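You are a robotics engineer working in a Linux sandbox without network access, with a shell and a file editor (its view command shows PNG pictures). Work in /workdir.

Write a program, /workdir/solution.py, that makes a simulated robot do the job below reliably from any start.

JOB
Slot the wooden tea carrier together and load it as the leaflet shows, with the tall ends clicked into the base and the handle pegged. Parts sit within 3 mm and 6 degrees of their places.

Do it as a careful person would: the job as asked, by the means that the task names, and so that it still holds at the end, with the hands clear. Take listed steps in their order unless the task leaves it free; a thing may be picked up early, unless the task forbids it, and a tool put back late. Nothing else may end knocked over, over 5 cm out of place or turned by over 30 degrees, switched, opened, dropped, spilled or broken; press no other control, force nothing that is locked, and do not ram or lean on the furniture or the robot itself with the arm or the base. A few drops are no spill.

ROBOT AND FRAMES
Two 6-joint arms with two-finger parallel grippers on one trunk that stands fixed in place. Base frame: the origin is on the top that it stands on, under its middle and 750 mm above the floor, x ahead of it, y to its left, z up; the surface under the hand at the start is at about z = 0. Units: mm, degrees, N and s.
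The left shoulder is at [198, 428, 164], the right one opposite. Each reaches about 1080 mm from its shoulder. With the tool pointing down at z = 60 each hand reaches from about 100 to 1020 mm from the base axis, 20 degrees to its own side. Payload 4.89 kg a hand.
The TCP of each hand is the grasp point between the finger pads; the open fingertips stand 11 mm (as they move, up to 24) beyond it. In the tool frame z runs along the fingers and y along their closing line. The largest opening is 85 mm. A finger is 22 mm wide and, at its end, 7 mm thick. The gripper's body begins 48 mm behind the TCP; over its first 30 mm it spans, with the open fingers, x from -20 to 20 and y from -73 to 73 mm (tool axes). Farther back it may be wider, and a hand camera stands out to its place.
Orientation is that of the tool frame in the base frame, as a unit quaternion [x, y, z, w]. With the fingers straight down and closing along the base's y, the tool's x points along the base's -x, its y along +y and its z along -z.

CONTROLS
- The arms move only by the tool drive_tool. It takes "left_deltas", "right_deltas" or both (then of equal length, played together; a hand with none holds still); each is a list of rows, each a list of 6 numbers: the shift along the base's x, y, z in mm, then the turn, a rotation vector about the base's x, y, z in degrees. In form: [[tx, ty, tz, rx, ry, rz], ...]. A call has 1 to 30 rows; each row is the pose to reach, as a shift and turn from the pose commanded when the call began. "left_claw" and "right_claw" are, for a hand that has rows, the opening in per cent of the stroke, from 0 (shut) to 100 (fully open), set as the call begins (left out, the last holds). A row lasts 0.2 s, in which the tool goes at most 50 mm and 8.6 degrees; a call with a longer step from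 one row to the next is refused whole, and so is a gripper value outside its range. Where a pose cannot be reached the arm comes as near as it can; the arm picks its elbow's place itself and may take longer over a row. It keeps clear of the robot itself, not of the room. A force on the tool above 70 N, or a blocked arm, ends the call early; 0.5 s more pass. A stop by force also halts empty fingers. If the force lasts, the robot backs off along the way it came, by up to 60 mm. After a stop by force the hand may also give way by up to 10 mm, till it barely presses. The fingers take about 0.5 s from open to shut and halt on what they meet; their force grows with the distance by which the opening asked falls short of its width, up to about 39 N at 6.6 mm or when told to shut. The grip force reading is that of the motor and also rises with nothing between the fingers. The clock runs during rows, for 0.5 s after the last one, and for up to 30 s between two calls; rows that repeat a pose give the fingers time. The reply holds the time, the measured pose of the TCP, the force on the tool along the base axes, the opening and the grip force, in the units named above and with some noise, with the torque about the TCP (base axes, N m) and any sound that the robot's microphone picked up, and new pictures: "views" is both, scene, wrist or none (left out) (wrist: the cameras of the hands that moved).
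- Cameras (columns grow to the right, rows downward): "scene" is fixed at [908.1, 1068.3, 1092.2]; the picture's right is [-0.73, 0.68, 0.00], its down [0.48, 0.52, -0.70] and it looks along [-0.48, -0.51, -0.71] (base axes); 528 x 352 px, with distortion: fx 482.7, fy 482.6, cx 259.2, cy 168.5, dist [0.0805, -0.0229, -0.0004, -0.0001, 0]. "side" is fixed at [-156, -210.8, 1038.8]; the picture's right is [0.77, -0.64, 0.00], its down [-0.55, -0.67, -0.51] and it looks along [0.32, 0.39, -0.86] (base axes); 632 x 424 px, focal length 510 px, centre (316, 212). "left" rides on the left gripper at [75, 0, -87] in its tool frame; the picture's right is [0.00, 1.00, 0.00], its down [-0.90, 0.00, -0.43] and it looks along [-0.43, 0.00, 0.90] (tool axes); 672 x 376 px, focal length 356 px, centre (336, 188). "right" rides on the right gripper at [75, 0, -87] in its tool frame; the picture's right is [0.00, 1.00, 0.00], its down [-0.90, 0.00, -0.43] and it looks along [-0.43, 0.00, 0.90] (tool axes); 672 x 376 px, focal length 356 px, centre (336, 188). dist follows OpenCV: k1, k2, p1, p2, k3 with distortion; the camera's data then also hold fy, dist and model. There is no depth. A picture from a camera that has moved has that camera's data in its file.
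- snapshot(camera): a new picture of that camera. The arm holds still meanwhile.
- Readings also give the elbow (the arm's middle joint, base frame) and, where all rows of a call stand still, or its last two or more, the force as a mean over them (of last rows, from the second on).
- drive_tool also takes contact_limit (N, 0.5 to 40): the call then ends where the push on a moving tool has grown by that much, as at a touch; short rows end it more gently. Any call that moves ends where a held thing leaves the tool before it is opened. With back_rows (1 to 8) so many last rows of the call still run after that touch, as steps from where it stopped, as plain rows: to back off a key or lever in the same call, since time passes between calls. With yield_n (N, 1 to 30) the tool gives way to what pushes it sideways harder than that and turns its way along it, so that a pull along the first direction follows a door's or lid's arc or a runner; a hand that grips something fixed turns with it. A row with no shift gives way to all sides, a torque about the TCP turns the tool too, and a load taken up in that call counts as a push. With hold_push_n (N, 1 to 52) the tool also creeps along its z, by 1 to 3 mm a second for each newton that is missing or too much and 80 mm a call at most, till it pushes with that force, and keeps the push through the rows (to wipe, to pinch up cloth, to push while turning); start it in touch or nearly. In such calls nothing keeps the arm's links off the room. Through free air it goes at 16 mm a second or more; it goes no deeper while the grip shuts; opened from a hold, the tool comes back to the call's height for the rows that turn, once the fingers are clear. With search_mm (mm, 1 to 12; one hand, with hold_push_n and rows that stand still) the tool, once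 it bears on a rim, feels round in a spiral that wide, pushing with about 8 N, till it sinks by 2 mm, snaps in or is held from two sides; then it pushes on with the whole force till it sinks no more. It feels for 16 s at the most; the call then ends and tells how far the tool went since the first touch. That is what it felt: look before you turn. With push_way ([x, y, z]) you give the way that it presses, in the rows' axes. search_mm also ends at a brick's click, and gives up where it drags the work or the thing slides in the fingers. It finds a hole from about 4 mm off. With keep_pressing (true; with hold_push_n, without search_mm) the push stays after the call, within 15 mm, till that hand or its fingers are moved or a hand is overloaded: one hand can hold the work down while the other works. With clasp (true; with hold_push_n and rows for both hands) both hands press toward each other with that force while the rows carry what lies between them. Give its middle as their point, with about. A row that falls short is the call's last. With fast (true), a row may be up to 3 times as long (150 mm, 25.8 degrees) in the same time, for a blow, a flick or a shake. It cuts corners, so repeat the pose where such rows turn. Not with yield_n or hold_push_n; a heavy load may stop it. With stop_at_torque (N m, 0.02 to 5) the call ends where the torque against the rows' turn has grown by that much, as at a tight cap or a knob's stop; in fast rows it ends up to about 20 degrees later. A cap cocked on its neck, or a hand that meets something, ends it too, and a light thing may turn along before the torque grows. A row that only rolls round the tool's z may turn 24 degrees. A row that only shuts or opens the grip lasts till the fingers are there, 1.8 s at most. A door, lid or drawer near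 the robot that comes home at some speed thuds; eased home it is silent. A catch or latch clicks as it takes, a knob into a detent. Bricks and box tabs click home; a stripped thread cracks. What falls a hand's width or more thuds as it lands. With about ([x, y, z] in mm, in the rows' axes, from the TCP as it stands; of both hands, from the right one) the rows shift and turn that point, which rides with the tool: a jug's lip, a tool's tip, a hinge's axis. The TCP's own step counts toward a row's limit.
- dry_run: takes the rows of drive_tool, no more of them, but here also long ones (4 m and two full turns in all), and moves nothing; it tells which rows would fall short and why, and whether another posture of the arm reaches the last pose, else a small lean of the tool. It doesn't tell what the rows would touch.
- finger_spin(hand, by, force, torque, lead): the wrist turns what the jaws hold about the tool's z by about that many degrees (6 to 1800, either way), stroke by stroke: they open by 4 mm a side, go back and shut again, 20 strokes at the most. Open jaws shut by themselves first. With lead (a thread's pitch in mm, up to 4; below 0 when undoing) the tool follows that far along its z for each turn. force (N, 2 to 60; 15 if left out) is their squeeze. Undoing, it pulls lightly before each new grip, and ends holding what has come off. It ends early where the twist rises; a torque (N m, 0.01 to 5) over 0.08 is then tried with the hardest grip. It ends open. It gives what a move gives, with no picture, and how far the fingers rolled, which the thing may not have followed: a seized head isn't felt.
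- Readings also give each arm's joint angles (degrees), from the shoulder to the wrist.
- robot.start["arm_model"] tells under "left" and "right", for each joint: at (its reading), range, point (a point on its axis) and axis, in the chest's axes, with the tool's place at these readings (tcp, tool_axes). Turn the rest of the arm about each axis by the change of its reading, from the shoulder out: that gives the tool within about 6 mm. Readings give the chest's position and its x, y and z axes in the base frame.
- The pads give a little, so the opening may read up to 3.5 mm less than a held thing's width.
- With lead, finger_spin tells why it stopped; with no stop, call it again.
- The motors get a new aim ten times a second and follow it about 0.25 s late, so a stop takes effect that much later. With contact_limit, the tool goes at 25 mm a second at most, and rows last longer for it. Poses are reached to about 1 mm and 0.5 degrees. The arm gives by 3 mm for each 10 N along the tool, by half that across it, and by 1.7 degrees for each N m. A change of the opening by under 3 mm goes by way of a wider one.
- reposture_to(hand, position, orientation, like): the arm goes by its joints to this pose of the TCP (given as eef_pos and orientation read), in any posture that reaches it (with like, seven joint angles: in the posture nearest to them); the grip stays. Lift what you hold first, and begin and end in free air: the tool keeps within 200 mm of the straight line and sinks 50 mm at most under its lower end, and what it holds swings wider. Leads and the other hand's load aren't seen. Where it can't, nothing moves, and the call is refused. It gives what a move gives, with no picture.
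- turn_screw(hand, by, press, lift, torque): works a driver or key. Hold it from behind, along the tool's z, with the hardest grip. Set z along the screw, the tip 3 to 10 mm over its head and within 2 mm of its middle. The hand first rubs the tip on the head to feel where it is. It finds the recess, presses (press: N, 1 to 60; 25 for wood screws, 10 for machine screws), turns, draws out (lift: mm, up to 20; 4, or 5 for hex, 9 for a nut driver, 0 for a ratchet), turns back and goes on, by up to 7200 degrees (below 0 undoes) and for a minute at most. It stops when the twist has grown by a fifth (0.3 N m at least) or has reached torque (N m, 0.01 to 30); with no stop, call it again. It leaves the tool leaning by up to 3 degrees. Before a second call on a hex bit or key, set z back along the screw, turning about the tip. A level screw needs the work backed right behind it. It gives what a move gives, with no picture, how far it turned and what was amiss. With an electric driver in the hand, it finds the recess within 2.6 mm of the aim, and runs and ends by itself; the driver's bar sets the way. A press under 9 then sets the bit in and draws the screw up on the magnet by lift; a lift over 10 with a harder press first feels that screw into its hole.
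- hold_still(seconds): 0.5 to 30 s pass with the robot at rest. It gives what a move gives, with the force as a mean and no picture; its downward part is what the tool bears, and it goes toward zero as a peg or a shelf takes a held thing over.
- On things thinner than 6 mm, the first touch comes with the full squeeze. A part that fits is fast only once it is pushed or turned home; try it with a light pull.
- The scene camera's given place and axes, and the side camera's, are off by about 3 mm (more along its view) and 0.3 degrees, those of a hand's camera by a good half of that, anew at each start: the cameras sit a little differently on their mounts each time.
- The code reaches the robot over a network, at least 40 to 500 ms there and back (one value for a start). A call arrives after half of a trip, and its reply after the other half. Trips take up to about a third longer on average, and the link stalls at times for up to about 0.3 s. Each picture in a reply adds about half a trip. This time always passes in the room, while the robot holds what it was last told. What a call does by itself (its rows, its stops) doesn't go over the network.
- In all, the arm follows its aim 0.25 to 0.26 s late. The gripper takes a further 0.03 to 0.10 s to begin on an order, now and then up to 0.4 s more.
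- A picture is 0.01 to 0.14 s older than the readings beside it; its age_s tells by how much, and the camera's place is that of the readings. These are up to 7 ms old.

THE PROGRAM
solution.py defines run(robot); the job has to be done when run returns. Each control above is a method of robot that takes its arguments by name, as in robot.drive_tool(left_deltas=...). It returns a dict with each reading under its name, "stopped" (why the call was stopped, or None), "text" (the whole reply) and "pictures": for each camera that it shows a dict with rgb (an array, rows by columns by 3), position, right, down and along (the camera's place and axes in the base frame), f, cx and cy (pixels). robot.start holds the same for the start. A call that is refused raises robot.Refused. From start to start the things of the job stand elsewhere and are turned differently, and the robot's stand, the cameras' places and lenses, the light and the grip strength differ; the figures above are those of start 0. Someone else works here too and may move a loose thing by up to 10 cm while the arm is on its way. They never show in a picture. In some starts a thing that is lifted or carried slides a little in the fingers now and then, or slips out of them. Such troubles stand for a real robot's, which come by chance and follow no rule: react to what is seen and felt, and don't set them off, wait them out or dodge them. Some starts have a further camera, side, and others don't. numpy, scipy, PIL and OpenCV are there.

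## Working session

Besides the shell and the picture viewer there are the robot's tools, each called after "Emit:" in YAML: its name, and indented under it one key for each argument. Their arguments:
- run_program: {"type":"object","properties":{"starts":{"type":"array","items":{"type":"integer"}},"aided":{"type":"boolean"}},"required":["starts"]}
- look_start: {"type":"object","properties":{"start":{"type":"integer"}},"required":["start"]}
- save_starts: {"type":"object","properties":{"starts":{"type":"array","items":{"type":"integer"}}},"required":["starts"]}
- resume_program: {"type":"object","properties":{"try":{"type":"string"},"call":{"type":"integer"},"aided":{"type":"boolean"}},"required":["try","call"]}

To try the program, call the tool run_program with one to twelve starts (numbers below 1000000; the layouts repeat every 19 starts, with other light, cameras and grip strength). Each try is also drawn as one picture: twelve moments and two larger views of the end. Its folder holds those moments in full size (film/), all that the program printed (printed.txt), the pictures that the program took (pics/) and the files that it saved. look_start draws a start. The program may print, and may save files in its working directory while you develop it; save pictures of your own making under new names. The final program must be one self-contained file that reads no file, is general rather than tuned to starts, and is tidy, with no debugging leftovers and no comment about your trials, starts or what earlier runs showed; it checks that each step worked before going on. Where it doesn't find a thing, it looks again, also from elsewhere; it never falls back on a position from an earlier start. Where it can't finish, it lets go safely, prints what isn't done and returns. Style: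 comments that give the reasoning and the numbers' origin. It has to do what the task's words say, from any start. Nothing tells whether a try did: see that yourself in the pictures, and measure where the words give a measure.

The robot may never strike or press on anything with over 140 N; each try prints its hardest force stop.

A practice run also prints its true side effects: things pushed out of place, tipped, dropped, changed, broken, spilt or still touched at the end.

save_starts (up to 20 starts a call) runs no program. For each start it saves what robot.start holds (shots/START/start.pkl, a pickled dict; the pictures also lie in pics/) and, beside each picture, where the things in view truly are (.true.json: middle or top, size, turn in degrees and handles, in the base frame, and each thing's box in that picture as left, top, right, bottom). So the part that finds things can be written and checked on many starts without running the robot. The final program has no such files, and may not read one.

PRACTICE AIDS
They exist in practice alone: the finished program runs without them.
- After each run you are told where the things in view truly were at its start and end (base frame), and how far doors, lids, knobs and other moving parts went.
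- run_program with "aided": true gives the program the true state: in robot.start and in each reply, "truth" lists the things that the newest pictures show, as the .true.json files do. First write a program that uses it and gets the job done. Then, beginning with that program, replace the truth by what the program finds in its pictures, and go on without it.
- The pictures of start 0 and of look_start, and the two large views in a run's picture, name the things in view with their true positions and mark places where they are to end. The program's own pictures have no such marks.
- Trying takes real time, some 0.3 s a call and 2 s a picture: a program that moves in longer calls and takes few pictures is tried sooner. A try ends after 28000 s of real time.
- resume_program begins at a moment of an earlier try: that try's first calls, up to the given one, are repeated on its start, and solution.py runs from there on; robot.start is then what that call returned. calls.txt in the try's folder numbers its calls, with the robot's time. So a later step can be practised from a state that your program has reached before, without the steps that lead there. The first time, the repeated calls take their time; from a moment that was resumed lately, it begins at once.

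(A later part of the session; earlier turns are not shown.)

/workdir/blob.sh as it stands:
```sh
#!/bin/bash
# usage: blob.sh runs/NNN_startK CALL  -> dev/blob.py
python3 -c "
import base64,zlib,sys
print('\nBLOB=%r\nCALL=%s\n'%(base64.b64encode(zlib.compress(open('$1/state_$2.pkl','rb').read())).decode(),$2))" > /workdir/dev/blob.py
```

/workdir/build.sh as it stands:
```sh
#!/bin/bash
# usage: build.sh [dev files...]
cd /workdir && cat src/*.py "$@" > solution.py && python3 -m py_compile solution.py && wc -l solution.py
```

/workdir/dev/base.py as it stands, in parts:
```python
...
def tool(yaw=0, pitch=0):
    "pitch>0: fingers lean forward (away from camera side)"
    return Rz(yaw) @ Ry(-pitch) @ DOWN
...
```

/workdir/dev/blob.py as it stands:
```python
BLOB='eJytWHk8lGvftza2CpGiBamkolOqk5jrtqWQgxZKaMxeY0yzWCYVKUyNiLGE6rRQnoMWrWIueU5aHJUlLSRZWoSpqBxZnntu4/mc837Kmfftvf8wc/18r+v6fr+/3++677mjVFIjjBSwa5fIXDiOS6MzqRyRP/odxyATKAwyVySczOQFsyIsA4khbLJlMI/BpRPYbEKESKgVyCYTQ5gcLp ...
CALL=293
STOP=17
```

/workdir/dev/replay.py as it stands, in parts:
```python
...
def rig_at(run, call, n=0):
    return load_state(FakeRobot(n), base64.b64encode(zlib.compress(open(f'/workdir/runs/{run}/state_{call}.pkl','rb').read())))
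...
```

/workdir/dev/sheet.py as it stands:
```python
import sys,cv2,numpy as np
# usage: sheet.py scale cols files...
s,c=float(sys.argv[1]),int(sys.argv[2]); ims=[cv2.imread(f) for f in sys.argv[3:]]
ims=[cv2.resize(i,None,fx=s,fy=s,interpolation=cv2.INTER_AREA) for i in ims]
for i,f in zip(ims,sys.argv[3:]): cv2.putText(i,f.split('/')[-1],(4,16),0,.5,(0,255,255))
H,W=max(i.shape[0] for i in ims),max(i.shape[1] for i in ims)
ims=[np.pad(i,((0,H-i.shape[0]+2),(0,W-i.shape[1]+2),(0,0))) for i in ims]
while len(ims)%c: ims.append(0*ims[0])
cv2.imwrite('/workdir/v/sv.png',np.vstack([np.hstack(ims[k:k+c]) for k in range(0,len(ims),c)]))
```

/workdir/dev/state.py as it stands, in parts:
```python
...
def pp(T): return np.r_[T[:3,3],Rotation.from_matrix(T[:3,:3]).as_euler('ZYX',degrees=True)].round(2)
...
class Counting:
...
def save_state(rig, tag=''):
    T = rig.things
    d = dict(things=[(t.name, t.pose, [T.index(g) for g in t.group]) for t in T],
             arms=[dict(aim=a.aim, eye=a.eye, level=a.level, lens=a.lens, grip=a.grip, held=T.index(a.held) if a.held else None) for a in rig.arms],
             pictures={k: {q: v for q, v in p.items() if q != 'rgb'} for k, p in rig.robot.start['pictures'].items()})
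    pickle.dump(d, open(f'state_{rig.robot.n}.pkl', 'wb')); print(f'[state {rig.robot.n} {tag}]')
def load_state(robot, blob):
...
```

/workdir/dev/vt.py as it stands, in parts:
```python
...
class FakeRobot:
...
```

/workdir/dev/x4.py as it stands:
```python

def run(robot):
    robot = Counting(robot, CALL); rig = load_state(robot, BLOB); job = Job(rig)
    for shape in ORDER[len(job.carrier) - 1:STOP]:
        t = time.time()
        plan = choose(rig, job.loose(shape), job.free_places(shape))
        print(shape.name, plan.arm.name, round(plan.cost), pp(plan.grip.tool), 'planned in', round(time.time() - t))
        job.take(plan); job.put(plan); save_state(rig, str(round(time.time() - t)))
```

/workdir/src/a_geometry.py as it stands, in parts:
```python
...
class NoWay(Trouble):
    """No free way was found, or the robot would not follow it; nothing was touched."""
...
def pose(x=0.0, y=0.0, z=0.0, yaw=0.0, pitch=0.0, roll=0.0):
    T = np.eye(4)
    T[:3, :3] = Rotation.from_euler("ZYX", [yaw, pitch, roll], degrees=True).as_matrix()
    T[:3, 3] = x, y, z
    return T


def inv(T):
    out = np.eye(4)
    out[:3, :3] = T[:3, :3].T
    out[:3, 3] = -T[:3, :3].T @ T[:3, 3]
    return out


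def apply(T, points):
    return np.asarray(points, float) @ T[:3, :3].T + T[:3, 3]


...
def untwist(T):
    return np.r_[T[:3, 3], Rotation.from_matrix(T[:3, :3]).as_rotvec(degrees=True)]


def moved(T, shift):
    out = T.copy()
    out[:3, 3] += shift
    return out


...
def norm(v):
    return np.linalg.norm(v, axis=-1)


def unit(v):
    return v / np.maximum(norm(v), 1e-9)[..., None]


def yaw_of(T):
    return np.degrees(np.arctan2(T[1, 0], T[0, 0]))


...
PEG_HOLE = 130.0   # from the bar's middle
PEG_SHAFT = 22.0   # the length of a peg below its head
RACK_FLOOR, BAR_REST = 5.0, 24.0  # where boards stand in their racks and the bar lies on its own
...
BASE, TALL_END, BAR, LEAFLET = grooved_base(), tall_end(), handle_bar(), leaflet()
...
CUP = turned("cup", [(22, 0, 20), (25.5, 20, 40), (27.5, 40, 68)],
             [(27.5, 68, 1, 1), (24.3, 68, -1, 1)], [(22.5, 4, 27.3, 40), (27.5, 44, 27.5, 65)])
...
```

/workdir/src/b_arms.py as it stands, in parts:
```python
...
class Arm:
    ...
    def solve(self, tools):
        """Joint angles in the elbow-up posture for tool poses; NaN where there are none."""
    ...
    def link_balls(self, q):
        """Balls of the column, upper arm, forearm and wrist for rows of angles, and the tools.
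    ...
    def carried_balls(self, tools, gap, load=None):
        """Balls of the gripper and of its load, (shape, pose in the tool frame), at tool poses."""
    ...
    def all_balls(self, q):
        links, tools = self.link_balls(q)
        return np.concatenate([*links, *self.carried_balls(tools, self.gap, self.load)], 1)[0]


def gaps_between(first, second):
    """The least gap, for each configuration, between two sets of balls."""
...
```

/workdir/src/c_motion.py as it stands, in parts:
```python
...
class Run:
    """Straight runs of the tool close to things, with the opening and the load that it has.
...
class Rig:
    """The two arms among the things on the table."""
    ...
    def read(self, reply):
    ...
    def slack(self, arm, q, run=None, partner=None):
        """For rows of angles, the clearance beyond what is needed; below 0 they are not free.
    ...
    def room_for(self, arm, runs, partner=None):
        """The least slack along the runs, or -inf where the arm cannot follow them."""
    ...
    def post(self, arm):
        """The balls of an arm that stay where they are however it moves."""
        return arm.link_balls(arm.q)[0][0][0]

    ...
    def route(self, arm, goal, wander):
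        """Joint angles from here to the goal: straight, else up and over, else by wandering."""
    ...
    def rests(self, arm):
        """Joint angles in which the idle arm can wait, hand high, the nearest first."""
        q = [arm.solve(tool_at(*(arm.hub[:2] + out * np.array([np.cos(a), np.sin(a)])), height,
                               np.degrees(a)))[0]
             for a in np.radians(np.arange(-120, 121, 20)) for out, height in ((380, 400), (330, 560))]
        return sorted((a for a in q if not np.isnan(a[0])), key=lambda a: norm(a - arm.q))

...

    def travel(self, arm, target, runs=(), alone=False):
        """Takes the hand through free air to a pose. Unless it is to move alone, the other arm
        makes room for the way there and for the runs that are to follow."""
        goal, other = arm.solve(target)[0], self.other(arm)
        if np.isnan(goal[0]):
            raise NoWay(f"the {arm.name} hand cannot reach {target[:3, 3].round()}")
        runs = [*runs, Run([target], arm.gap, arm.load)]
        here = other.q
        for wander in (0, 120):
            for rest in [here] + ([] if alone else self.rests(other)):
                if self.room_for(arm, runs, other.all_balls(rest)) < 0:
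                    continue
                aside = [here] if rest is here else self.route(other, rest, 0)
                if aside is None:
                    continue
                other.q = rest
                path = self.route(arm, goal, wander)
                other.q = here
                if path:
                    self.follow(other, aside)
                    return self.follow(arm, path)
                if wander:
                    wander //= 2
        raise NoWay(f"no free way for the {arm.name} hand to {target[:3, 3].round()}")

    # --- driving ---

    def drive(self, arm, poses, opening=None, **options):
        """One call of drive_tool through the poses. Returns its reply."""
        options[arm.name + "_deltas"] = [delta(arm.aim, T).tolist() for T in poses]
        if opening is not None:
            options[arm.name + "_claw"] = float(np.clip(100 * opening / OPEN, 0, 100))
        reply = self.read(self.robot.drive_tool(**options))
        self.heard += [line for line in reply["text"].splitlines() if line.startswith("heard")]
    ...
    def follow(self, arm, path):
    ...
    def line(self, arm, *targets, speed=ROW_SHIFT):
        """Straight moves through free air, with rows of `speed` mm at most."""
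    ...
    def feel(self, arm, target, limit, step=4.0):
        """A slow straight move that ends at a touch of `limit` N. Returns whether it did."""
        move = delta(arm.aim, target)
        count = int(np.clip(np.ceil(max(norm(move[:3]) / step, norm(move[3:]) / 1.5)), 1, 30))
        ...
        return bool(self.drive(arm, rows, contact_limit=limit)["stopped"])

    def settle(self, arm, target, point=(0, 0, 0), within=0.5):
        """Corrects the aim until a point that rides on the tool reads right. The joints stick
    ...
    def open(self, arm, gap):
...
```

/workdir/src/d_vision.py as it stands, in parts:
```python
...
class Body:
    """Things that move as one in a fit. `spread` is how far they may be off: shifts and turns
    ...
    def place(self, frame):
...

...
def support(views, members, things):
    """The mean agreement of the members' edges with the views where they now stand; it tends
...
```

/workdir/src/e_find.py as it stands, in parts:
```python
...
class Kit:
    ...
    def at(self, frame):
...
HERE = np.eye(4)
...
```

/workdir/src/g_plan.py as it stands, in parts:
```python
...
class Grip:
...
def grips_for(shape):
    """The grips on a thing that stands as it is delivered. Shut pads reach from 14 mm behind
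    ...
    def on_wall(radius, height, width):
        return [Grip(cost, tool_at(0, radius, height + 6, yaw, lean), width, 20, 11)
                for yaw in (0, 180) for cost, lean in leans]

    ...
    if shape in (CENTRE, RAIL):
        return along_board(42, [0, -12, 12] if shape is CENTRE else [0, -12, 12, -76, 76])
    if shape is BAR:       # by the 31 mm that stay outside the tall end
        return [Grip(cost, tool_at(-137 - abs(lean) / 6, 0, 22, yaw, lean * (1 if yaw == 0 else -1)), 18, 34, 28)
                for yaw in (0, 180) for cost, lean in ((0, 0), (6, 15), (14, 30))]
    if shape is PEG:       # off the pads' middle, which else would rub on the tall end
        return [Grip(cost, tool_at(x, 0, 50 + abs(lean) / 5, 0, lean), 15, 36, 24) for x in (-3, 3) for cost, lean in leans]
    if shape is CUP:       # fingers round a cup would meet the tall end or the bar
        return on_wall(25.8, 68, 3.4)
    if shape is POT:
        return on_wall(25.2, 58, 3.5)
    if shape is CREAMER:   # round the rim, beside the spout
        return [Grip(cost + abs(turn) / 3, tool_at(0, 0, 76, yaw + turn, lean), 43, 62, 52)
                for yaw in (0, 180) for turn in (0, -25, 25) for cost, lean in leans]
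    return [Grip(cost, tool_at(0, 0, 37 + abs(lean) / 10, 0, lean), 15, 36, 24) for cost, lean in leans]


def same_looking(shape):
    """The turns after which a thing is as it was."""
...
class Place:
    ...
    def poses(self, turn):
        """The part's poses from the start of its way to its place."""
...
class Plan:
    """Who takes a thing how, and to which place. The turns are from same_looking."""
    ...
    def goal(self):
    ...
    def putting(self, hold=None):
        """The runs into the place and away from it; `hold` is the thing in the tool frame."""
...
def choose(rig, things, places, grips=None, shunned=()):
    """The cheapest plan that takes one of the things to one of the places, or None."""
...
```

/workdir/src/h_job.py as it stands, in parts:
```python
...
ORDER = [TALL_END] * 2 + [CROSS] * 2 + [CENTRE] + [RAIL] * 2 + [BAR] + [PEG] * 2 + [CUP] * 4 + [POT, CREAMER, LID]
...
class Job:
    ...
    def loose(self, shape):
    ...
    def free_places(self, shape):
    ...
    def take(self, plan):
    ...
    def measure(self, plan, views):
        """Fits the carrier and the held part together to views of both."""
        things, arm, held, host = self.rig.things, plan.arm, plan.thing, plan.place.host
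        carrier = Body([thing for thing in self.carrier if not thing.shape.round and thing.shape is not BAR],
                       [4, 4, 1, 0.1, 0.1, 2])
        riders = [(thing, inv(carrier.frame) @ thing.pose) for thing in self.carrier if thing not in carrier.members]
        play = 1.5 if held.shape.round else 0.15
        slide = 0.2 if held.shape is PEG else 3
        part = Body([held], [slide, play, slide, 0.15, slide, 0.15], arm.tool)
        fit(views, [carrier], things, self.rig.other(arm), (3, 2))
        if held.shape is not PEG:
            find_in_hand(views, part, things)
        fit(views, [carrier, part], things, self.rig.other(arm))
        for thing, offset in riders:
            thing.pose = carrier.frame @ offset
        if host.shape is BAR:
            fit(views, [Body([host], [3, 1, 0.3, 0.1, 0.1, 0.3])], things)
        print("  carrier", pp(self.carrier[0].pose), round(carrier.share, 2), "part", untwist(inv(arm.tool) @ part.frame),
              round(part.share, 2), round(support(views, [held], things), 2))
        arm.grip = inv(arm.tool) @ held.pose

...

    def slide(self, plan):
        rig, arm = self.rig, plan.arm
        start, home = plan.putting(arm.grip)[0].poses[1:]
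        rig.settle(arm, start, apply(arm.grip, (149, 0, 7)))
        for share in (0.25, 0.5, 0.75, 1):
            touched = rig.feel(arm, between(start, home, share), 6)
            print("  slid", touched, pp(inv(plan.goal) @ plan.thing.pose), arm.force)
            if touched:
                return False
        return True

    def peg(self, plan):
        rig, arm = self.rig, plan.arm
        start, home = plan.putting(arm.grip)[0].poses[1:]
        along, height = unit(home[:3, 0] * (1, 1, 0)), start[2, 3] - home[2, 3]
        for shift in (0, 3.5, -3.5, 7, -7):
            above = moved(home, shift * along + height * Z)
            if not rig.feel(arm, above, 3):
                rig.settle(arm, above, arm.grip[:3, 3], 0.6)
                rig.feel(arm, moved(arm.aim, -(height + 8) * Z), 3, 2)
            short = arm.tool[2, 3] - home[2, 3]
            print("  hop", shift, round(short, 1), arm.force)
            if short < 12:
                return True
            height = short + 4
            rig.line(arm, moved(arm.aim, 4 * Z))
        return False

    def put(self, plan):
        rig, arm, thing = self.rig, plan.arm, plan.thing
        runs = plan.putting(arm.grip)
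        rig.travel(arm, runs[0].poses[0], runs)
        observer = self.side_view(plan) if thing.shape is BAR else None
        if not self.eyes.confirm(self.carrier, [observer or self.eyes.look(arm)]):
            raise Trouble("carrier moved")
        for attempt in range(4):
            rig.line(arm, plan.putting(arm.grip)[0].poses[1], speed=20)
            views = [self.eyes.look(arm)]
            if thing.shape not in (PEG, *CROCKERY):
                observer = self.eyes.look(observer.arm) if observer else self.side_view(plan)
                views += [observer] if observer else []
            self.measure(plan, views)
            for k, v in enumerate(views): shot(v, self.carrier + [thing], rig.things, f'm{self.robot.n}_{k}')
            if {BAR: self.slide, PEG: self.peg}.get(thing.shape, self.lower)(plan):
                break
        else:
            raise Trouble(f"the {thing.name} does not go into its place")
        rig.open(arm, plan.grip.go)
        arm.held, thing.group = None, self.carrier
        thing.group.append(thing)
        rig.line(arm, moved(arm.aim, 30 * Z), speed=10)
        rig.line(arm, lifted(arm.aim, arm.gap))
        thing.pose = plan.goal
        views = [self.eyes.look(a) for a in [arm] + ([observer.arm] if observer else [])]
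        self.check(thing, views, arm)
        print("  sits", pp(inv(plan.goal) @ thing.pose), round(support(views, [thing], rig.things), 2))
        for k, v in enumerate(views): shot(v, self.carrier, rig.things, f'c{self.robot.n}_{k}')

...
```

View /workdir/v/sv.png

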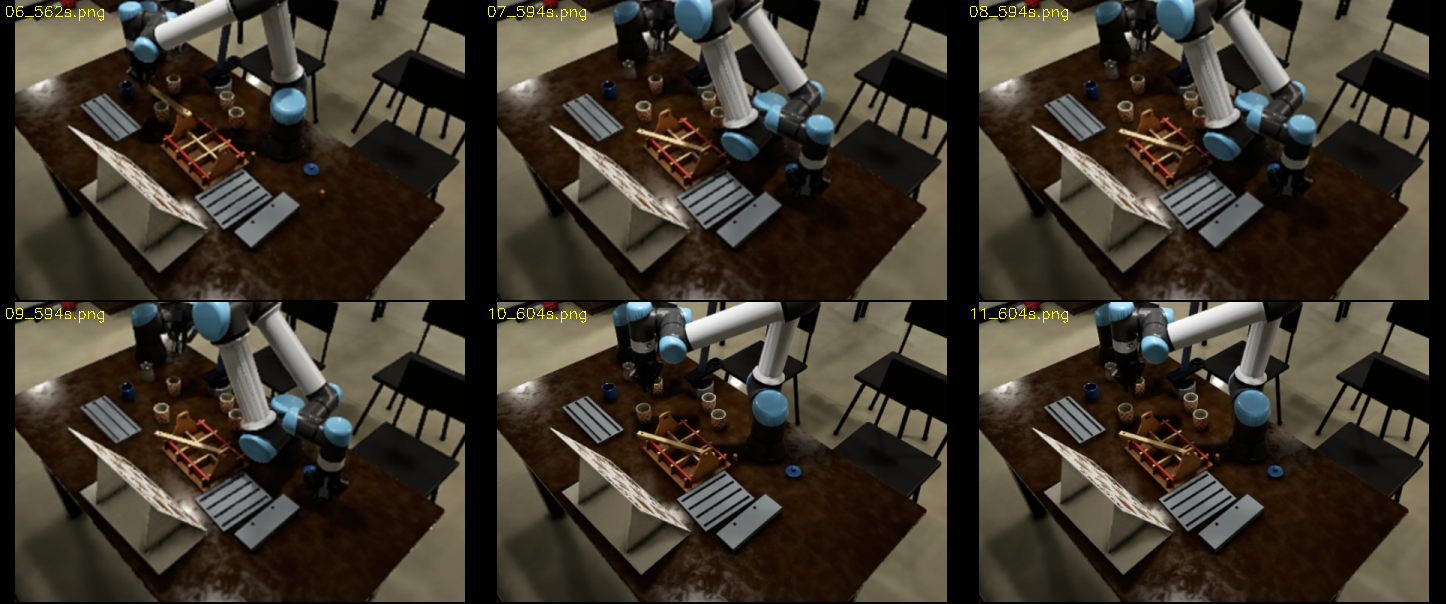

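```bash
cd /workdir && python3 - <<'E'
s=open('src/h_job.py').read()
old=s[s.index('    def slide(self, plan):'):s.index('    def peg(self, plan):')]
s=s.replace(old,'''    def slide(self, plan):
        """Slides the bar on by one stage: through the first window, up to the second, or home."""
        rig, arm = self.rig, plan.arm
        start, home = plan.putting(arm.grip)[0].poses[1:]
        way = unit(home[:3, 3] - start[:3, 3])
        short = (plan.goal[:3, 3] - plan.thing.pose[:3, 3]) @ way
        print("  bar", pp(inv(plan.goal) @ plan.thing.pose), arm.force)
        if abs(short) < 1.2:
            return True
        tip = apply(arm.grip, (149, 0, 7))
        for face in (267, 39):  # how short it is when its tip meets a tall end
            if abs(short - face) < 5:
                short = face + 10
                rig.feel(arm, moved(arm.aim, -10 * way), 4)
        rig.settle(arm, moved(home, -short * way), tip)
        stop = next(stop for stop in (249, 51, 0, -np.inf) if stop < short - 3 or stop == 0)
        print("  slid", rig.feel(arm, moved(arm.aim, (short - stop) * way), 2.5), arm.force)
        return False

''')
s=s.replace('''        for attempt in range(4):
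            rig.line(arm, plan.putting(arm.grip)[0].poses[1], speed=20)
''','''        for attempt in range(10 if thing.shape is BAR else 4):
            if thing.shape is not BAR or attempt == 0:
                rig.line(arm, plan.putting(arm.grip)[0].poses[1], speed=20)
''')
open('src/h_job.py','w').write(s)
E
./blob.sh runs/017_start0 259; echo "STOP=17" >> dev/blob.py; ./build.sh dev/state.py dev/blob.py dev/x4.py
```

```text
2018 solution.py
```

Emit:
resume_program:
  try: "017_start0"
  call: 259
  aided: true

```text
start 0: the program crashed; ended at 621 s after 81 calls; force stops 0; side effects: carrier handle is still touched; picture: runs/020_start0/film.png
truly, at the start (base frame, mm): grooved base middle [302.0, 192.0, 9.0], turned -91.0 degrees; cross board middle [357.0, 466.0, 31.0], turned -101.0 degrees; cross board middle [350.0, 427.0, 31.0], turned -101.0 degrees; centre board middle [400.0, -144.0, 26.0], turned -91.0 degrees; side rail middle [440.0, -145.0, 26.0], turned -91.0 degrees; side rail middle [480.0, -146.0, 26.0], turned -91.0 degrees; handle bar middle [335.0, 623.0, 31.0], turned 0.0 degrees; locking peg middle [192.0, 395.0, 25.0], turned 162.0 degrees; locking peg middle [148.0, 664.0, 25.0], turned -89.0 degrees; flowered tea cup middle [62.0, 114.0, 34.0], turned 114.0 degrees; flowered tea cup middle [150.0, -116.0, 34.0], turned 163.0 degrees; flowered tea cup middle [103.0, 213.0, 34.0], turned 177.0 degrees; flowered tea cup middle [290.0, -8.0, 34.0], turned 3.0 degrees; steel creamer middle [177.0, -272.0, 37.0], turned -113.0 degrees; blue sugar pot middle [311.0, -220.0, 29.0], turned 146.0 degrees; blue pot lid middle [70.0, 561.0, 14.0], turned -144.0 degrees
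truly, at the end (base frame, mm): grooved base middle [301.0, 195.0, 9.0], turned -91.0 degrees; cross board middle [302.0, 233.0, 34.0], turned -91.0 degrees; cross board middle [300.0, 158.0, 34.0], turned -91.0 degrees; centre board middle [300.0, 196.0, 39.0], turned -91.0 degrees; side rail middle [227.0, 196.0, 39.0], turned -91.0 degrees; side rail middle [375.0, 194.0, 39.0], turned -91.0 degrees; handle bar middle [301.0, 152.0, 122.0], turned -91.0 degrees; locking peg middle [192.0, 395.0, 25.0], turned 162.0 degrees; locking peg middle [148.0, 664.0, 25.0], turned -89.0 degrees; flowered tea cup middle [62.0, 114.0, 34.0], turned 114.0 degrees; flowered tea cup middle [150.0, -116.0, 34.0], turned 163.0 degrees; flowered tea cup middle [103.0, 213.0, 34.0], turned 177.0 degrees; flowered tea cup middle [290.0, -8.0, 34.0], turned 3.0 degrees; steel creamer middle [177.0, -272.0, 37.0], turned -113.0 degrees; blue sugar pot middle [311.0, -220.0, 29.0], turned 146.0 degrees; blue pot lid middle [70.0, 561.0, 14.0], turned -144.0 degrees
4] [ 0.7  0.  -1. ]
  slid True [ 0.4 -0.5 -0.9]
  carrier [299.82 195.19  -0.66  89.32  -0.01  -0.38] 0.97 part [ 0.53  0.57 -0.82 -0.09  0.04 -0.07] 0.97 0.64
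  bar [-268.97    1.2     1.92    0.26    0.14    0.09] [ 0.4 -0.5 -0.9]
  slid False [ 0.9 -0.1 -2. ]
  carrier [298.83 195.15  -0.13  89.3    0.02  -0.41] 0.96 part [-0.35  0.06  0.51 -0.1  -0.03  0.07] 0.93 0.63
  bar [-248.32   -1.88   -1.16   -0.06   -0.01    0.58] [ 0.9 -0.1 -2. ]
  slid True [ 2.5  1.4 -1.2]
  carrier [299.87 194.96   0.29  89.39   0.03  -0.43] 0.97 part [ 1.8   0.06 -1.99 -0.05  0.52  0.05] 0.96 0.59
  bar [-119.69    0.25    0.94   -0.03    0.24    0.33] [ 2.5  1.4 -1.2]
  slid True [-0.6 -0.4 -0.5]
  carrier [300.78 196.18  -0.38  89.13  -0.01  -0.45] 0.97 part [-1.25 -0.07  1.21 -0.05 -0.85  0.07] 0.95 0.62
  bar [-96.3   -0.01   0.37   0.73  -0.68   0.06] [-0.6 -0.4 -0.5]
  slid True [0.2 0.5 0. ]
  carrier [302.47 198.44  -0.86  88.98  -0.06  -0.45] 0.97 part [ 0.16 -0.    0.16 -0.06 -0.65 -0.08] 0.95 0.64
  bar [-89.94   0.34   0.99   0.21  -0.27   0.15] [0.2 0.5 0. ]
  slid True [-1.2 -1.3  1.1]
  carrier [302.1  196.81  -0.64  88.7   -0.11  -0.44] 0.96 part [-0.33  0.01  0.99 -0.03 -1.14 -0.2 ] 0.96 0.62
  bar [-70.8   -1.3    0.65   0.49  -1.21  -0.07] [-1.2 -1.3  1.1]
  slid True [-0.2  0.   0.6]
  carrier [301.52 196.5   -0.13  88.81  -0.12  -0.45] 0.96 part [ 0.29 -0.02 -0.28 -0.03 -0.21 -0.03] 0.98 0.64
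  bar [-54.06  -1.61  -0.49   0.12   0.22  -0.1 ] [-0.2  0.   0.6]
  slid False [ 0.2 -0.5  0.1]
  carrier [301.61 196.47  -0.06  88.79  -0.14  -0.47] 0.96 part [-0.04 -0.01  0.07 -0.03 -0.04  0.02] 0.97 0.64
  bar [-50.08  -1.47  -0.31   0.01  -0.06  -0.  ] [ 0.2 -0.5  0.1]
  slid True [0.1 0.2 0.7]
  carrier [301.62 196.91  -0.28  88.72  -0.11  -0.49] 0.96 part [ 0.02  0.    0.   -0.04  0.06  0.01] 0.96 0.67
  bar [-35.55  -0.13  -0.04   0.24  -0.07   0.05] [0.1 0.2 0.7]
  slid True [0.9 0.8 1.7]
Traceback (most recent call last):
  File "solution.py", line 2018, in run
    job.take(plan); job.put(plan); save_state(rig, str(round(time.time() - t)))
                    ~~~~~~~^^^^^^
  File "solution.py", line 1947, in put
    raise Trouble(f"the {thing.name} does not go into its place")
<run_path>.Trouble: the handle bar does not go into its place
```

```bash
cd /workdir && python3 - <<'E'
s=open('src/h_job.py').read()
old=s[s.index('    def slide(self, plan):'):s.index('    def peg(self, plan):')]
s=s.replace(old,'''    def slide(self, plan):
        """Slides the bar on by one stage: into the first window, up to the second, into that, or
        home. A miss would push the light carrier along unfelt, so each stage is looked at."""
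        rig, arm = self.rig, plan.arm
        start, home = plan.putting(arm.grip)[0].poses[1:]
        way = unit(home[:3, 3] - start[:3, 3])
        short = (plan.goal[:3, 3] - plan.thing.pose[:3, 3]) @ way
        print("  bar", pp(inv(plan.goal) @ plan.thing.pose), arm.force)
        for face in (267, 39):  # how short it is when its tip meets a tall end
            if abs(short - face) < 4:
                rig.feel(arm, moved(arm.aim, (short - face - 12) * way), 5)
                short = face + 12
        if short > 267 or 39 < short < 60:
            rig.settle(arm, moved(home, -short * way), apply(arm.grip, plan.turn_out[:3, 0] ** 2 * 149 + 7 * Z))
        stop = next((stop for stop in (255, 51, 28) if stop < short - 6), 0)
        return not rig.feel(arm, moved(arm.aim, (short - stop) * way), 5, 6) and stop == 0

''')
s=s.replace('''        carrier = Body([thing for thing in self.carrier if not''','''        base = self.carrier[0]
        Body(self.carrier, [1] * 6).place(pose(*base.pose[:2, 3], 0, yaw_of(base.pose)))
        carrier = Body([thing for thing in self.carrier if not''')
s=s.replace("apply(arm.grip, plan.turn_out[:3, 0] ** 2 * 149 + 7 * Z)","apply(arm.grip, (149, 0, 7))")
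s=s.replace('''        print("  carrier", pp(self.carrier[0].pose), round(carrier.share, 2), "part", untwist(inv(arm.tool) @ part.frame),
              round(part.share, 2), round(support(views, [held], things), 2))''','''        print("  part", untwist(inv(arm.tool) @ part.frame).round(1), round(support(views, [held], things), 2))''')
open('src/h_job.py','w').write(s)
E
./build.sh dev/state.py dev/blob.py dev/x4.py
```

```text
2017 solution.py
```

Emit:
resume_program:
  try: "017_start0"
  call: 259
  aided: true

```text
start 0: the program crashed; ended at 720 s after 115 calls; force stops 0; side effects: carrier cup is still touched; picture: runs/021_start0/film.png
truly, at the start (base frame, mm): grooved base middle [302.0, 192.0, 9.0], turned -91.0 degrees; cross board middle [357.0, 466.0, 31.0], turned -101.0 degrees; cross board middle [350.0, 427.0, 31.0], turned -101.0 degrees; centre board middle [400.0, -144.0, 26.0], turned -91.0 degrees; side rail middle [440.0, -145.0, 26.0], turned -91.0 degrees; side rail middle [480.0, -146.0, 26.0], turned -91.0 degrees; handle bar middle [335.0, 623.0, 31.0], turned 0.0 degrees; locking peg middle [192.0, 395.0, 25.0], turned 162.0 degrees; locking peg middle [148.0, 664.0, 25.0], turned -89.0 degrees; flowered tea cup middle [62.0, 114.0, 34.0], turned 114.0 degrees; flowered tea cup middle [150.0, -116.0, 34.0], turned 163.0 degrees; flowered tea cup middle [103.0, 213.0, 34.0], turned 177.0 degrees; flowered tea cup middle [290.0, -8.0, 34.0], turned 3.0 degrees; steel creamer middle [177.0, -272.0, 37.0], turned -113.0 degrees; blue sugar pot middle [311.0, -220.0, 29.0], turned 146.0 degrees; blue pot lid middle [70.0, 561.0, 14.0], turned -144.0 degrees
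truly, at the end (base frame, mm): grooved base middle [302.0, 193.0, 9.0], turned -91.0 degrees; cross board middle [302.0, 231.0, 34.0], turned -91.0 degrees; cross board middle [301.0, 155.0, 34.0], turned -91.0 degrees; centre board middle [301.0, 193.0, 39.0], turned -91.0 degrees; side rail middle [228.0, 193.0, 39.0], turned -91.0 degrees; side rail middle [376.0, 192.0, 39.0], turned -91.0 degrees; handle bar middle [302.0, 193.0, 122.0], turned -91.0 degrees; locking peg middle [302.0, 322.0, 130.0], turned 72.0 degrees; locking peg middle [301.0, 63.0, 130.0], turned 152.0 degrees; flowered tea cup middle [62.0, 114.0, 34.0], turned 114.0 degrees; flowered tea cup middle [150.0, -116.0, 34.0], turned 163.0 degrees; flowered tea cup middle [105.0, 211.0, 198.0], turned 176.0 degrees; flowered tea cup middle [290.0, -8.0, 34.0], turned 3.0 degrees; steel creamer middle [177.0, -272.0, 37.0], turned -113.0 degrees; blue sugar pot middle [311.0, -220.0, 29.0], turned 146.0 degrees; blue pot lid middle [70.0, 561.0, 14.0], turned -144.0 degrees
handle bar left 9 [-137.    0.   22.  180.    0.  180.] planned in 1
hold off [-0.35 -0.73 -0.78 -0.11  0.11  0.17] 17.8
  part [ 1.   0.2 -1.5 -0.1  0.2 -0. ] 0.63
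  bar [-282.83    0.63    1.02   -0.08    0.37   -0.39] [-0.7 -0.6 -0.1]
  part [-0.2  0.2  0.3  0.   0.1 -0. ] 0.62
  bar [-253.8    -1.55   -0.36   -0.25    0.05   -0.06] [-0.8  0.1 -0.6]
  part [-0.5  0.5  1.  -0.1 -0.5 -0.1] 0.64
  bar [-50.47  -1.15   0.89  -0.16  -0.84   0.18] [ 0.1 -1.   2.2]
  part [-0.   0.1  0.  -0.1 -0.  -0. ] 0.62
  bar [-27.67  -1.     0.41  -0.2   -0.22   0.3 ] [0.6 0.  1.9]
  part [ 0.  -0.  -0.1 -0.1  0.1  0.1] 0.6
  bar [-9.56 -1.23  0.39 -0.28 -0.03  0.31] [0.  0.6 0.2]
  part [ 0.  -0.  -0.2 -0.   0.1  0.1] 0.61
  bar [-6.83 -1.31  0.18 -0.3   0.11  0.36] [-0.8  0.3  0.1]
  sits [-0.23 -1.34 -0.51 -0.08  0.26 -1.56] 0.67
[state 310 86]
peg left 17 [ -3.   0.  50. 180.   0. 180.] planned in 3
hold off [-0.37  0.18 -1.38  0.36 -0.02 -0.2 ] 14.8
  part [ 0.3  0.8  0.2  0.   0.1 -0. ] 0.16
  hop 0 2.5 [-0.8  0.7  0.1]
  sits [ 1.33 -0.37 -0.   -0.05 -2.85  0.58] 0.46
[state 335 31]
peg right 21 [  3.   0.  53. 180.  15. 180.] planned in 4
hold off [ 0.12  0.31  0.2  -0.13  0.06 -0.1 ] 14.8
  part [-0.  -0.1 -0.  -0.   0.   0. ] 0.24
  hop 0 -0.9 [0.8 0.  0.8]
  sits [-1.2   0.89 -1.07  0.01 -0.56  1.55] 0.5
[state 361 37]
cup right 10 [  0.   25.8  74.  180.    0.  180. ] planned in 8
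hold off [ 0.11 -1.11  0.73 -0.29  0.37 -0.05] 5.6
Traceback (most recent call last):
  File "solution.py", line 2017, in run
    job.take(plan); job.put(plan); save_state(rig, str(round(time.time() - t)))
                    ~~~~~~~^^^^^^
  File "solution.py", line 1930, in put
    rig.travel(arm, runs[0].poses[0], runs)
    ~~~~~~~~~~^^^^^^^^^^^^^^^^^^^^^^^^^^^^^
  File "solution.py", line 807, in travel
    self.follow(other, aside)
    ~~~~~~~~~~~^^^^^^^^^^^^^^
  File "solution.py", line 851, in follow
    self.drive_all(arm, poses)
    ~~~~~~~~~~~~~~^^^^^^^^^^^^
  File "solution.py", line 837, in drive_all
    raise NoWay(f"the {arm.name} hand fell short of {part[-1][:3, 3].round()}")
<run_path>.NoWay: the left hand fell short of [370. 307. 560.]
```

```bash
cd /workdir && sed -i 's/^PEG_SHAFT = 22.0 /PEG_SHAFT = 24.0 /' src/a_geometry.py && cat > dev/x4.py <<'E'

def run(robot):
    robot = Counting(robot, CALL); rig = load_state(robot, BLOB); job = Job(rig)
    try:
      for shape in ORDER[len(job.carrier) - 1:STOP]:
        t = time.time()
        plan = choose(rig, job.loose(shape), job.free_places(shape))
        print(shape.name, plan.arm.name, round(plan.cost), pp(plan.grip.tool), 'planned in', round(time.time() - t))
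        job.take(plan); job.put(plan); save_state(rig, str(round(time.time() - t)))
    except Trouble as e:
        print('TROUBLE', e, robot.last['text']); save_state(rig)
E
./blob.sh runs/021_start0 361; echo "STOP=17" >> dev/blob.py; ./build.sh dev/state.py dev/blob.py dev/x4.py
```

```text
2020 solution.py
```

Emit:
resume_program:
  try: "021_start0"
  call: 361
  aided: true

```text
start 0: the program ran to its end; ended at 719 s after 11 calls; force stops 0; side effects: carrier cup is still touched; picture: runs/022_start0/film.png
truly, at the start (base frame, mm): grooved base middle [302.0, 192.0, 9.0], turned -91.0 degrees; cross board middle [357.0, 466.0, 31.0], turned -101.0 degrees; cross board middle [350.0, 427.0, 31.0], turned -101.0 degrees; centre board middle [400.0, -144.0, 26.0], turned -91.0 degrees; side rail middle [440.0, -145.0, 26.0], turned -91.0 degrees; side rail middle [480.0, -146.0, 26.0], turned -91.0 degrees; handle bar middle [335.0, 623.0, 31.0], turned 0.0 degrees; locking peg middle [192.0, 395.0, 25.0], turned 162.0 degrees; locking peg middle [148.0, 664.0, 25.0], turned -89.0 degrees; flowered tea cup middle [62.0, 114.0, 34.0], turned 114.0 degrees; flowered tea cup middle [150.0, -116.0, 34.0], turned 163.0 degrees; flowered tea cup middle [103.0, 213.0, 34.0], turned 177.0 degrees; flowered tea cup middle [290.0, -8.0, 34.0], turned 3.0 degrees; steel creamer middle [177.0, -272.0, 37.0], turned -113.0 degrees; blue sugar pot middle [311.0, -220.0, 29.0], turned 146.0 degrees; blue pot lid middle [70.0, 561.0, 14.0], turned -144.0 degrees
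truly, at the end (base frame, mm): grooved base middle [302.0, 193.0, 9.0], turned -91.0 degrees; cross board middle [302.0, 231.0, 34.0], turned -91.0 degrees; cross board middle [301.0, 155.0, 34.0], turned -91.0 degrees; centre board middle [301.0, 193.0, 39.0], turned -91.0 degrees; side rail middle [228.0, 193.0, 39.0], turned -91.0 degrees; side rail middle [376.0, 192.0, 39.0], turned -91.0 degrees; handle bar middle [302.0, 193.0, 122.0], turned -91.0 degrees; locking peg middle [303.0, 323.0, 130.0], turned 72.0 degrees; locking peg middle [301.0, 63.0, 130.0], turned 152.0 degrees; flowered tea cup middle [62.0, 114.0, 34.0], turned 114.0 degrees; flowered tea cup middle [150.0, -116.0, 34.0], turned 163.0 degrees; flowered tea cup middle [104.0, 211.0, 200.0], turned 176.0 degrees; flowered tea cup middle [290.0, -8.0, 34.0], turned 3.0 degrees; steel creamer middle [177.0, -272.0, 37.0], turned -113.0 degrees; blue sugar pot middle [311.0, -220.0, 29.0], turned 146.0 degrees; blue pot lid middle [70.0, 561.0, 14.0], turned -144.0 degrees
cup right 10 [  0.   25.8  74.  180.    0.  180. ] planned in 10
hold off [ 0.21  0.59 -0.28  0.16  0.02 -0.05] 6.0
TROUBLE the left hand fell short of [370. 307. 560.] time_s: 719.1
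left_eef_pos: [333.8, 235.3, 561.3]
left_orientation: [0.291, 0.957, 0.002, 0.0]
left_force: [0.7, 0.0, -0.5]
left_wrist_torque: [0.01, -0.02, 0.03]
left_finger_gap: 24.1
left_grip_force: 0.0
left_joint angles: [10.2, -15.7, 0.0, 69.7, 54.0, 90.2, -23.7]
left_elbow: [-53.8, 432.0, 569.7]
left hand out of reach, approached as far as the arm can: row 5 (row 5: the arm would meet the other arm; short by 5.0 mm and 1.0 degrees)
right_eef_pos: [80.8, 205.6, 237.6]
right_orientation: [0.791, -0.612, 0.007, -0.001]
right_force: [7.4, -2.8, -0.7]
right_wrist_torque: [-0.14, -0.48, -0.2]
right_finger_gap: 6.0
right_grip_force: 37.8
right_joint angles: [76.1, 18.0, 0.0, 85.0, 102.8, 90.8, -28.5]
right_elbow: [84.5, -291.2, 567.3]
left joints allow a turn about the tool's z of: [150.0, -190.0]
the left upper arm leant on something, up to 8 N
chest position: [-0.0, 0.1, 164.2]
chest axes: [[1.0, 0.0, 0.0], [0.0, 1.0, 0.0], [0.0, 0.0, 1.0]]
[state 372 ]
```

```bash
cd /workdir && python3 - <<'E'
s=open('src/c_motion.py').read()
old=s[s.index('    def travel(self'):s.index('    # --- driving ---')]
s=s.replace(old,'''    def way_to(self, arm, goal, runs, alone, wander):
        """Paths, as (arm, path) in their order, that bring the arm to the goal and leave it room
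        for the runs; None if none are found. The other arm may first go to a rest."""
        other = self.other(arm)
        here = other.q
        for rest in [here] + ([] if alone else self.rests(other)):
            if rest is not here and self.slack(other, rest)[0] < 0:
                continue
            if self.room_for(arm, runs, other.all_balls(rest)) < 0:
                continue
            aside = [here] if rest is here else self.route(other, rest, 0)
            if aside:
                other.q = rest
                path = self.route(arm, goal, wander)
                other.q = here
                if path:
                    return [(other, aside), (arm, path)]
                wander //= 2
        return None

    def travel(self, arm, target, runs=(), alone=False):
        """Takes the hand through free air to a pose. Unless it is to move alone, the other arm
        makes room for the way there and for the runs that are to follow."""
        goal, here = arm.solve(target)[0], arm.q
        if np.isnan(goal[0]):
            raise NoWay(f"the {arm.name} hand cannot reach {target[:3, 3].round()}")
        runs = [*runs, Run([target], arm.gap, arm.load)]
        # Where the arm stands in the other's way out, it steps aside to a rest of its own first.
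        steps = [] if alone else [q for q in self.rests(arm) if self.slack(arm, q)[0] >= 0][:6:2]
        for step, wander in [(here, 0), *((q, 0) for q in steps), (here, 120)]:
            aside = [here] if step is here else self.route(arm, step, 0)
            if aside:
                arm.q = step
                paths = self.way_to(arm, goal, runs, alone, wander)
                arm.q = here
                if paths:
                    for mover, path in [(arm, aside), *paths]:
                        self.follow(mover, path)
                    return
        raise NoWay(f"no free way for the {arm.name} hand to {target[:3, 3].round()}")

''')
open('src/c_motion.py','w').write(s)
s=open('src/g_plan.py').read()
s=s.replace("on_wall(25.8, 68, 3.4)","on_wall(24.6, 68, 5.9)").replace("on_wall(25.2, 58, 3.5)","on_wall(23.9, 58, 6.2)").replace("width, 20, 11)","width, 22, 13)")
open('src/g_plan.py','w').write(s)
E
./build.sh dev/state.py dev/blob.py dev/x4.py
```

```text
2036 solution.py
```

Emit:
resume_program:
  try: "021_start0"
  call: 361
  aided: true

```text
start 0: the program ran to its end; ended at 715 s after 10 calls; force stops 0; side effects: carrier cup is still touched; picture: runs/023_start0/film.png
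truly, at the start (base frame, mm): grooved base middle [302.0, 192.0, 9.0], turned -91.0 degrees; cross board middle [357.0, 466.0, 31.0], turned -101.0 degrees; cross board middle [350.0, 427.0, 31.0], turned -101.0 degrees; centre board middle [400.0, -144.0, 26.0], turned -91.0 degrees; side rail middle [440.0, -145.0, 26.0], turned -91.0 degrees; side rail middle [480.0, -146.0, 26.0], turned -91.0 degrees; handle bar middle [335.0, 623.0, 31.0], turned 0.0 degrees; locking peg middle [192.0, 395.0, 25.0], turned 162.0 degrees; locking peg middle [148.0, 664.0, 25.0], turned -89.0 degrees; flowered tea cup middle [62.0, 114.0, 34.0], turned 114.0 degrees; flowered tea cup middle [150.0, -116.0, 34.0], turned 163.0 degrees; flowered tea cup middle [103.0, 213.0, 34.0], turned 177.0 degrees; flowered tea cup middle [290.0, -8.0, 34.0], turned 3.0 degrees; steel creamer middle [177.0, -272.0, 37.0], turned -113.0 degrees; blue sugar pot middle [311.0, -220.0, 29.0], turned 146.0 degrees; blue pot lid middle [70.0, 561.0, 14.0], turned -144.0 degrees
truly, at the end (base frame, mm): grooved base middle [302.0, 193.0, 9.0], turned -91.0 degrees; cross board middle [302.0, 231.0, 34.0], turned -91.0 degrees; cross board middle [301.0, 155.0, 34.0], turned -91.0 degrees; centre board middle [301.0, 193.0, 39.0], turned -91.0 degrees; side rail middle [228.0, 193.0, 39.0], turned -91.0 degrees; side rail middle [376.0, 192.0, 39.0], turned -91.0 degrees; handle bar middle [302.0, 193.0, 122.0], turned -91.0 degrees; locking peg middle [303.0, 323.0, 130.0], turned 72.0 degrees; locking peg middle [301.0, 63.0, 130.0], turned 152.0 degrees; flowered tea cup middle [62.0, 114.0, 34.0], turned 114.0 degrees; flowered tea cup middle [150.0, -116.0, 34.0], turned 163.0 degrees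; flowered tea cup middle [101.0, 213.0, 199.0], turned 177.0 degrees; flowered tea cup middle [290.0, -8.0, 34.0], turned 3.0 degrees; steel creamer middle [177.0, -272.0, 37.0], turned -113.0 degrees; blue sugar pot middle [311.0, -220.0, 29.0], turned 146.0 degrees; blue pot lid middle [70.0, 561.0, 14.0], turned -144.0 degrees
cup right 12 [  0.   24.6  74.  180.    0.  180. ] planned in 10
hold off [ 0.14  1.02 -0.08 -0.07 -0.09  0.21] 5.7
TROUBLE no free way for the right hand to [262. 245. 238.] time_s: 715.0
left_eef_pos: [225.1, 134.2, 559.9]
left_orientation: [0.5, 0.866, 0.005, 0.001]
left_force: [-0.1, 0.5, -0.4]
left_wrist_torque: [-0.01, 0.01, -0.01]
left_finger_gap: 24.5
left_grip_force: 0.1
left_joint angles: [36.4, -15.8, 0.0, 70.0, 54.3, 90.5, -23.6]
left_elbow: [-40.4, 483.8, 571.5]
right_eef_pos: [78.9, 207.1, 237.5]
right_orientation: [0.794, -0.607, -0.001, 0.003]
right_force: [0.6, 0.4, -0.2]
right_wrist_torque: [-0.02, 0.04, -0.03]
right_finger_gap: 5.7
right_grip_force: 37.4
right_joint angles: [75.9, 18.1, 0.0, 84.9, 102.8, 89.8, -29.4]
right_elbow: [83.5, -290.8, 568.7]
right joints allow a turn about the tool's z of: [200.0, -140.0]
chest position: [-0.0, 0.1, 164.2]
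chest axes: [[1.0, 0.0, 0.0], [0.0, 1.0, 0.0], [0.0, 0.0, 1.0]]
[state 371 ]
```

```bash
cd /workdir && cat > /tmp/a.py <<'E'
exec(open('/workdir/dev/replay.py').read())
rig=rig_at('023_start0',371); L,R=rig.arms
for a,g in ((L,24.5),(R,5.7)): a.tool=a.aim; a.q=a.solve(a.tool)[0]; a.gap=g
R.held.pose=R.tool@R.grip
job=Job(rig)
print('R slack',rig.slack(R,R.q),'L',rig.slack(L,L.q))
pl=min(job.free_places(CUP),key=lambda p:norm(p.poses(HERE)[0][:2,3]-(262,245)))
for t in same_looking(CUP):
    p=Plan(R,R.held,grips_for(CUP)[0],pl,None,t); runs=p.putting(R.grip)
    if norm(runs[0].poses[0][:3,3]-(262,245,238))<12:
        print(pp(runs[0].poses[0]), R.solve(runs[0].poses[0]), rig.room_for(R,runs,rig.post(L)))
        for q in rig.rests(L): print(q.round(), round(rig.slack(L,q)[0]), round(rig.room_for(R,runs,L.all_balls(q))), rig.route(L,q,0) is not None)
        break
E
python3 /tmp/a.py
```

```text
R slack [4.12] L [4.12]
[255.87 245.45 237.97 -15.6   -0.11 179.93] [[  62.49   27.13   72.     99.08   90.12 -101.91]] 3.707741445322693
[ 36. -16.  70.  54.  90. -24.] 4 -14 True
[ 56. -16.  70.  54.  90. -24.] -13 4 True
[ 16. -16.  70.  54.  90. -24.] -8 0 True
[ 39. -18.  97.  79.  90. -21.] -64 -22 False
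[ 76. -16.  70.  54.  90. -24.] -6 4 False
[ -4. -16.  70.  54.  90. -24.] -47 4 True
[ 19. -18.  97.  79.  90. -21.] 2 -54 True
[ 59. -18.  97.  79.  90. -21.] -64 -4 False
[ -1. -18.  97.  79.  90. -21.] -44 4 False
[ 79. -18.  97.  79.  90. -21.] -37 4 False
[ 96. -16.  70.  54.  90. -24.] 40 4 False
[-24. -16.  70.  54.  90. -24.] -75 -8 False
[-21. -18.  97.  79.  90. -21.] -75 -1 False
[ 99. -18.  97.  79.  90. -21.] 12 4 False
[-44. -16.  70.  54.  90. -24.] -91 -20 False
[-41. -18.  97.  79.  90. -21.] -99 -19 False
[-64. -16.  70.  54.  90. -24.] -52 -12 False
[-61. -18.  97.  79.  90. -21.] -72 -16 False
[-84. -16.  70.  54.  90. -24.] -25 -9 False
[-81. -18.  97.  79.  90. -21.] -40 -16 False
[-104.  -16.   70.   54.   90.  -24.] -18 -25 False
[-101.  -18.   97.   79.   90.  -21.] -32 -44 False
[-124.  -16.   70.   54.   90.  -24.] 6 4 False
[-121.  -18.   97.   79.   90.  -21.] -7 -6 False
[-144.  -16.   70.   54.   90.  -24.] 40 4 False
[-141.  -18.   97.   79.   90.  -21.] 32 4 False
```

```bash
cd /workdir && cat > /tmp/a.py <<'E'
exec(open('/workdir/dev/replay.py').read())
rig=Rig(FakeRobot(0)); L,R=rig.arms
print(L.limits.T, L.offsets, L.upper, L.fore, L.wrist, L.tool_length)
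for a in (L,R):
  for sh,el in ((-10,35),(-15,40),(-20,45),(-10,45),(-20,55)):
    out=[]
    for q5 in range(-180,180,45):
        q=np.array([0,sh,el,sh+el,90,q5.__float__()]); (col,up,fore,wr),T=a.link_balls(q); h,_=a.carried_balls(T,85)
        out.append(round(min(gaps_between(h,up)[0]-26,gaps_between(h,fore)[0]-10)))
    print(a.name,sh,el,T[0,:3,3].round(),'top',round((wr[...,2]+wr[...,3]).max()),out)
import collections
print({n:{k:np.round(p['position']).tolist() for k,p in FakeRobot(n).start['pictures'].items() if k in('side',)} for n in range(19)})
E
python3 /tmp/a.py; python3 dev/sheet.py 1 2 start0/pics/000_side.png v/scene6.png
```

```text
[[-166.  -91.   18.  -62.   25. -171.]
 [ 166.  108.  160.  269.  155.  171.]] [138.01   7.03 134.  ] 425.0239512854015 391.9984183641562 100.00634469170892 242.01953000000003
left -10 35 [252. 286. 696.] top 1003 [94, 80, 87, 51, 77, 80, 93, 87]
left -15 40 [216. 286. 688.] top 995 [94, 80, 87, 51, 77, 80, 93, 87]
left -20 45 [180. 286. 677.] top 984 [94, 80, 87, 51, 77, 80, 93, 87]
left -10 45 [311. 286. 662.] top 969 [99, 95, 99, 65, 89, 95, 99, 98]
left -20 55 [239. 286. 642.] top 949 [99, 95, 99, 65, 89, 95, 99, 98]
right -10 35 [ 252. -286.  696.] top 1003 [94, 80, 87, 51, 78, 80, 93, 87]
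right -15 40 [ 216. -286.  688.] top 995 [94, 80, 87, 51, 78, 80, 93, 87]
right -20 45 [ 180. -286.  677.] top 984 [94, 80, 87, 51, 78, 80, 93, 87]
right -10 45 [ 311. -286.  662.] top 969 [100, 95, 100, 65, 89, 95, 100, 98]
right -20 55 [ 239. -286.  642.] top 950 [100, 95, 100, 65, 89, 95, 100, 98]
{0: {'side': [-156.0, -211.0, 1039.0]}, 1: {'side': [16.0, 75.0, 1120.0]}, 2: {'side': [-191.0, 765.0, 743.0]}, 3: {'side': [-97.0, 936.0, 772.0]}, 4: {'side': [-1053.0, -1198.0, 1516.0]}, 5: {'side': [-1029.0, -2304.0, 1228.0]}, 6: {'side': [-430.0, 1419.0, 853.0]}, 7: {'side': [871.0, 1020.0, 729.0]}, 8: {'side': [-446.0, 1224.0, 736.0]}, 9: {'side': [753.0, -792.0, 1571.0]}, 10: {'side': [-694.0, 1719.0, 810.0]}, 11: {'side': [-251.0, 960.0, 811.0]}, 12: {'side': [-168.0, -239.0, 1019.0]}, 13: {'side': [-25.0, 152.0, 1151.0]}, 14: {'side': [-572.0, 1193.0, 896.0]}, 15: {'side': [-596.0, -763.0, 1431.0]}, 16: {'side': [-536.0, 1328.0, 1356.0]}, 17: {'side': [-442.0, -961.0, 875.0]}, 18: {'side': [-64.0, 24.0, 1059.0]}}
```

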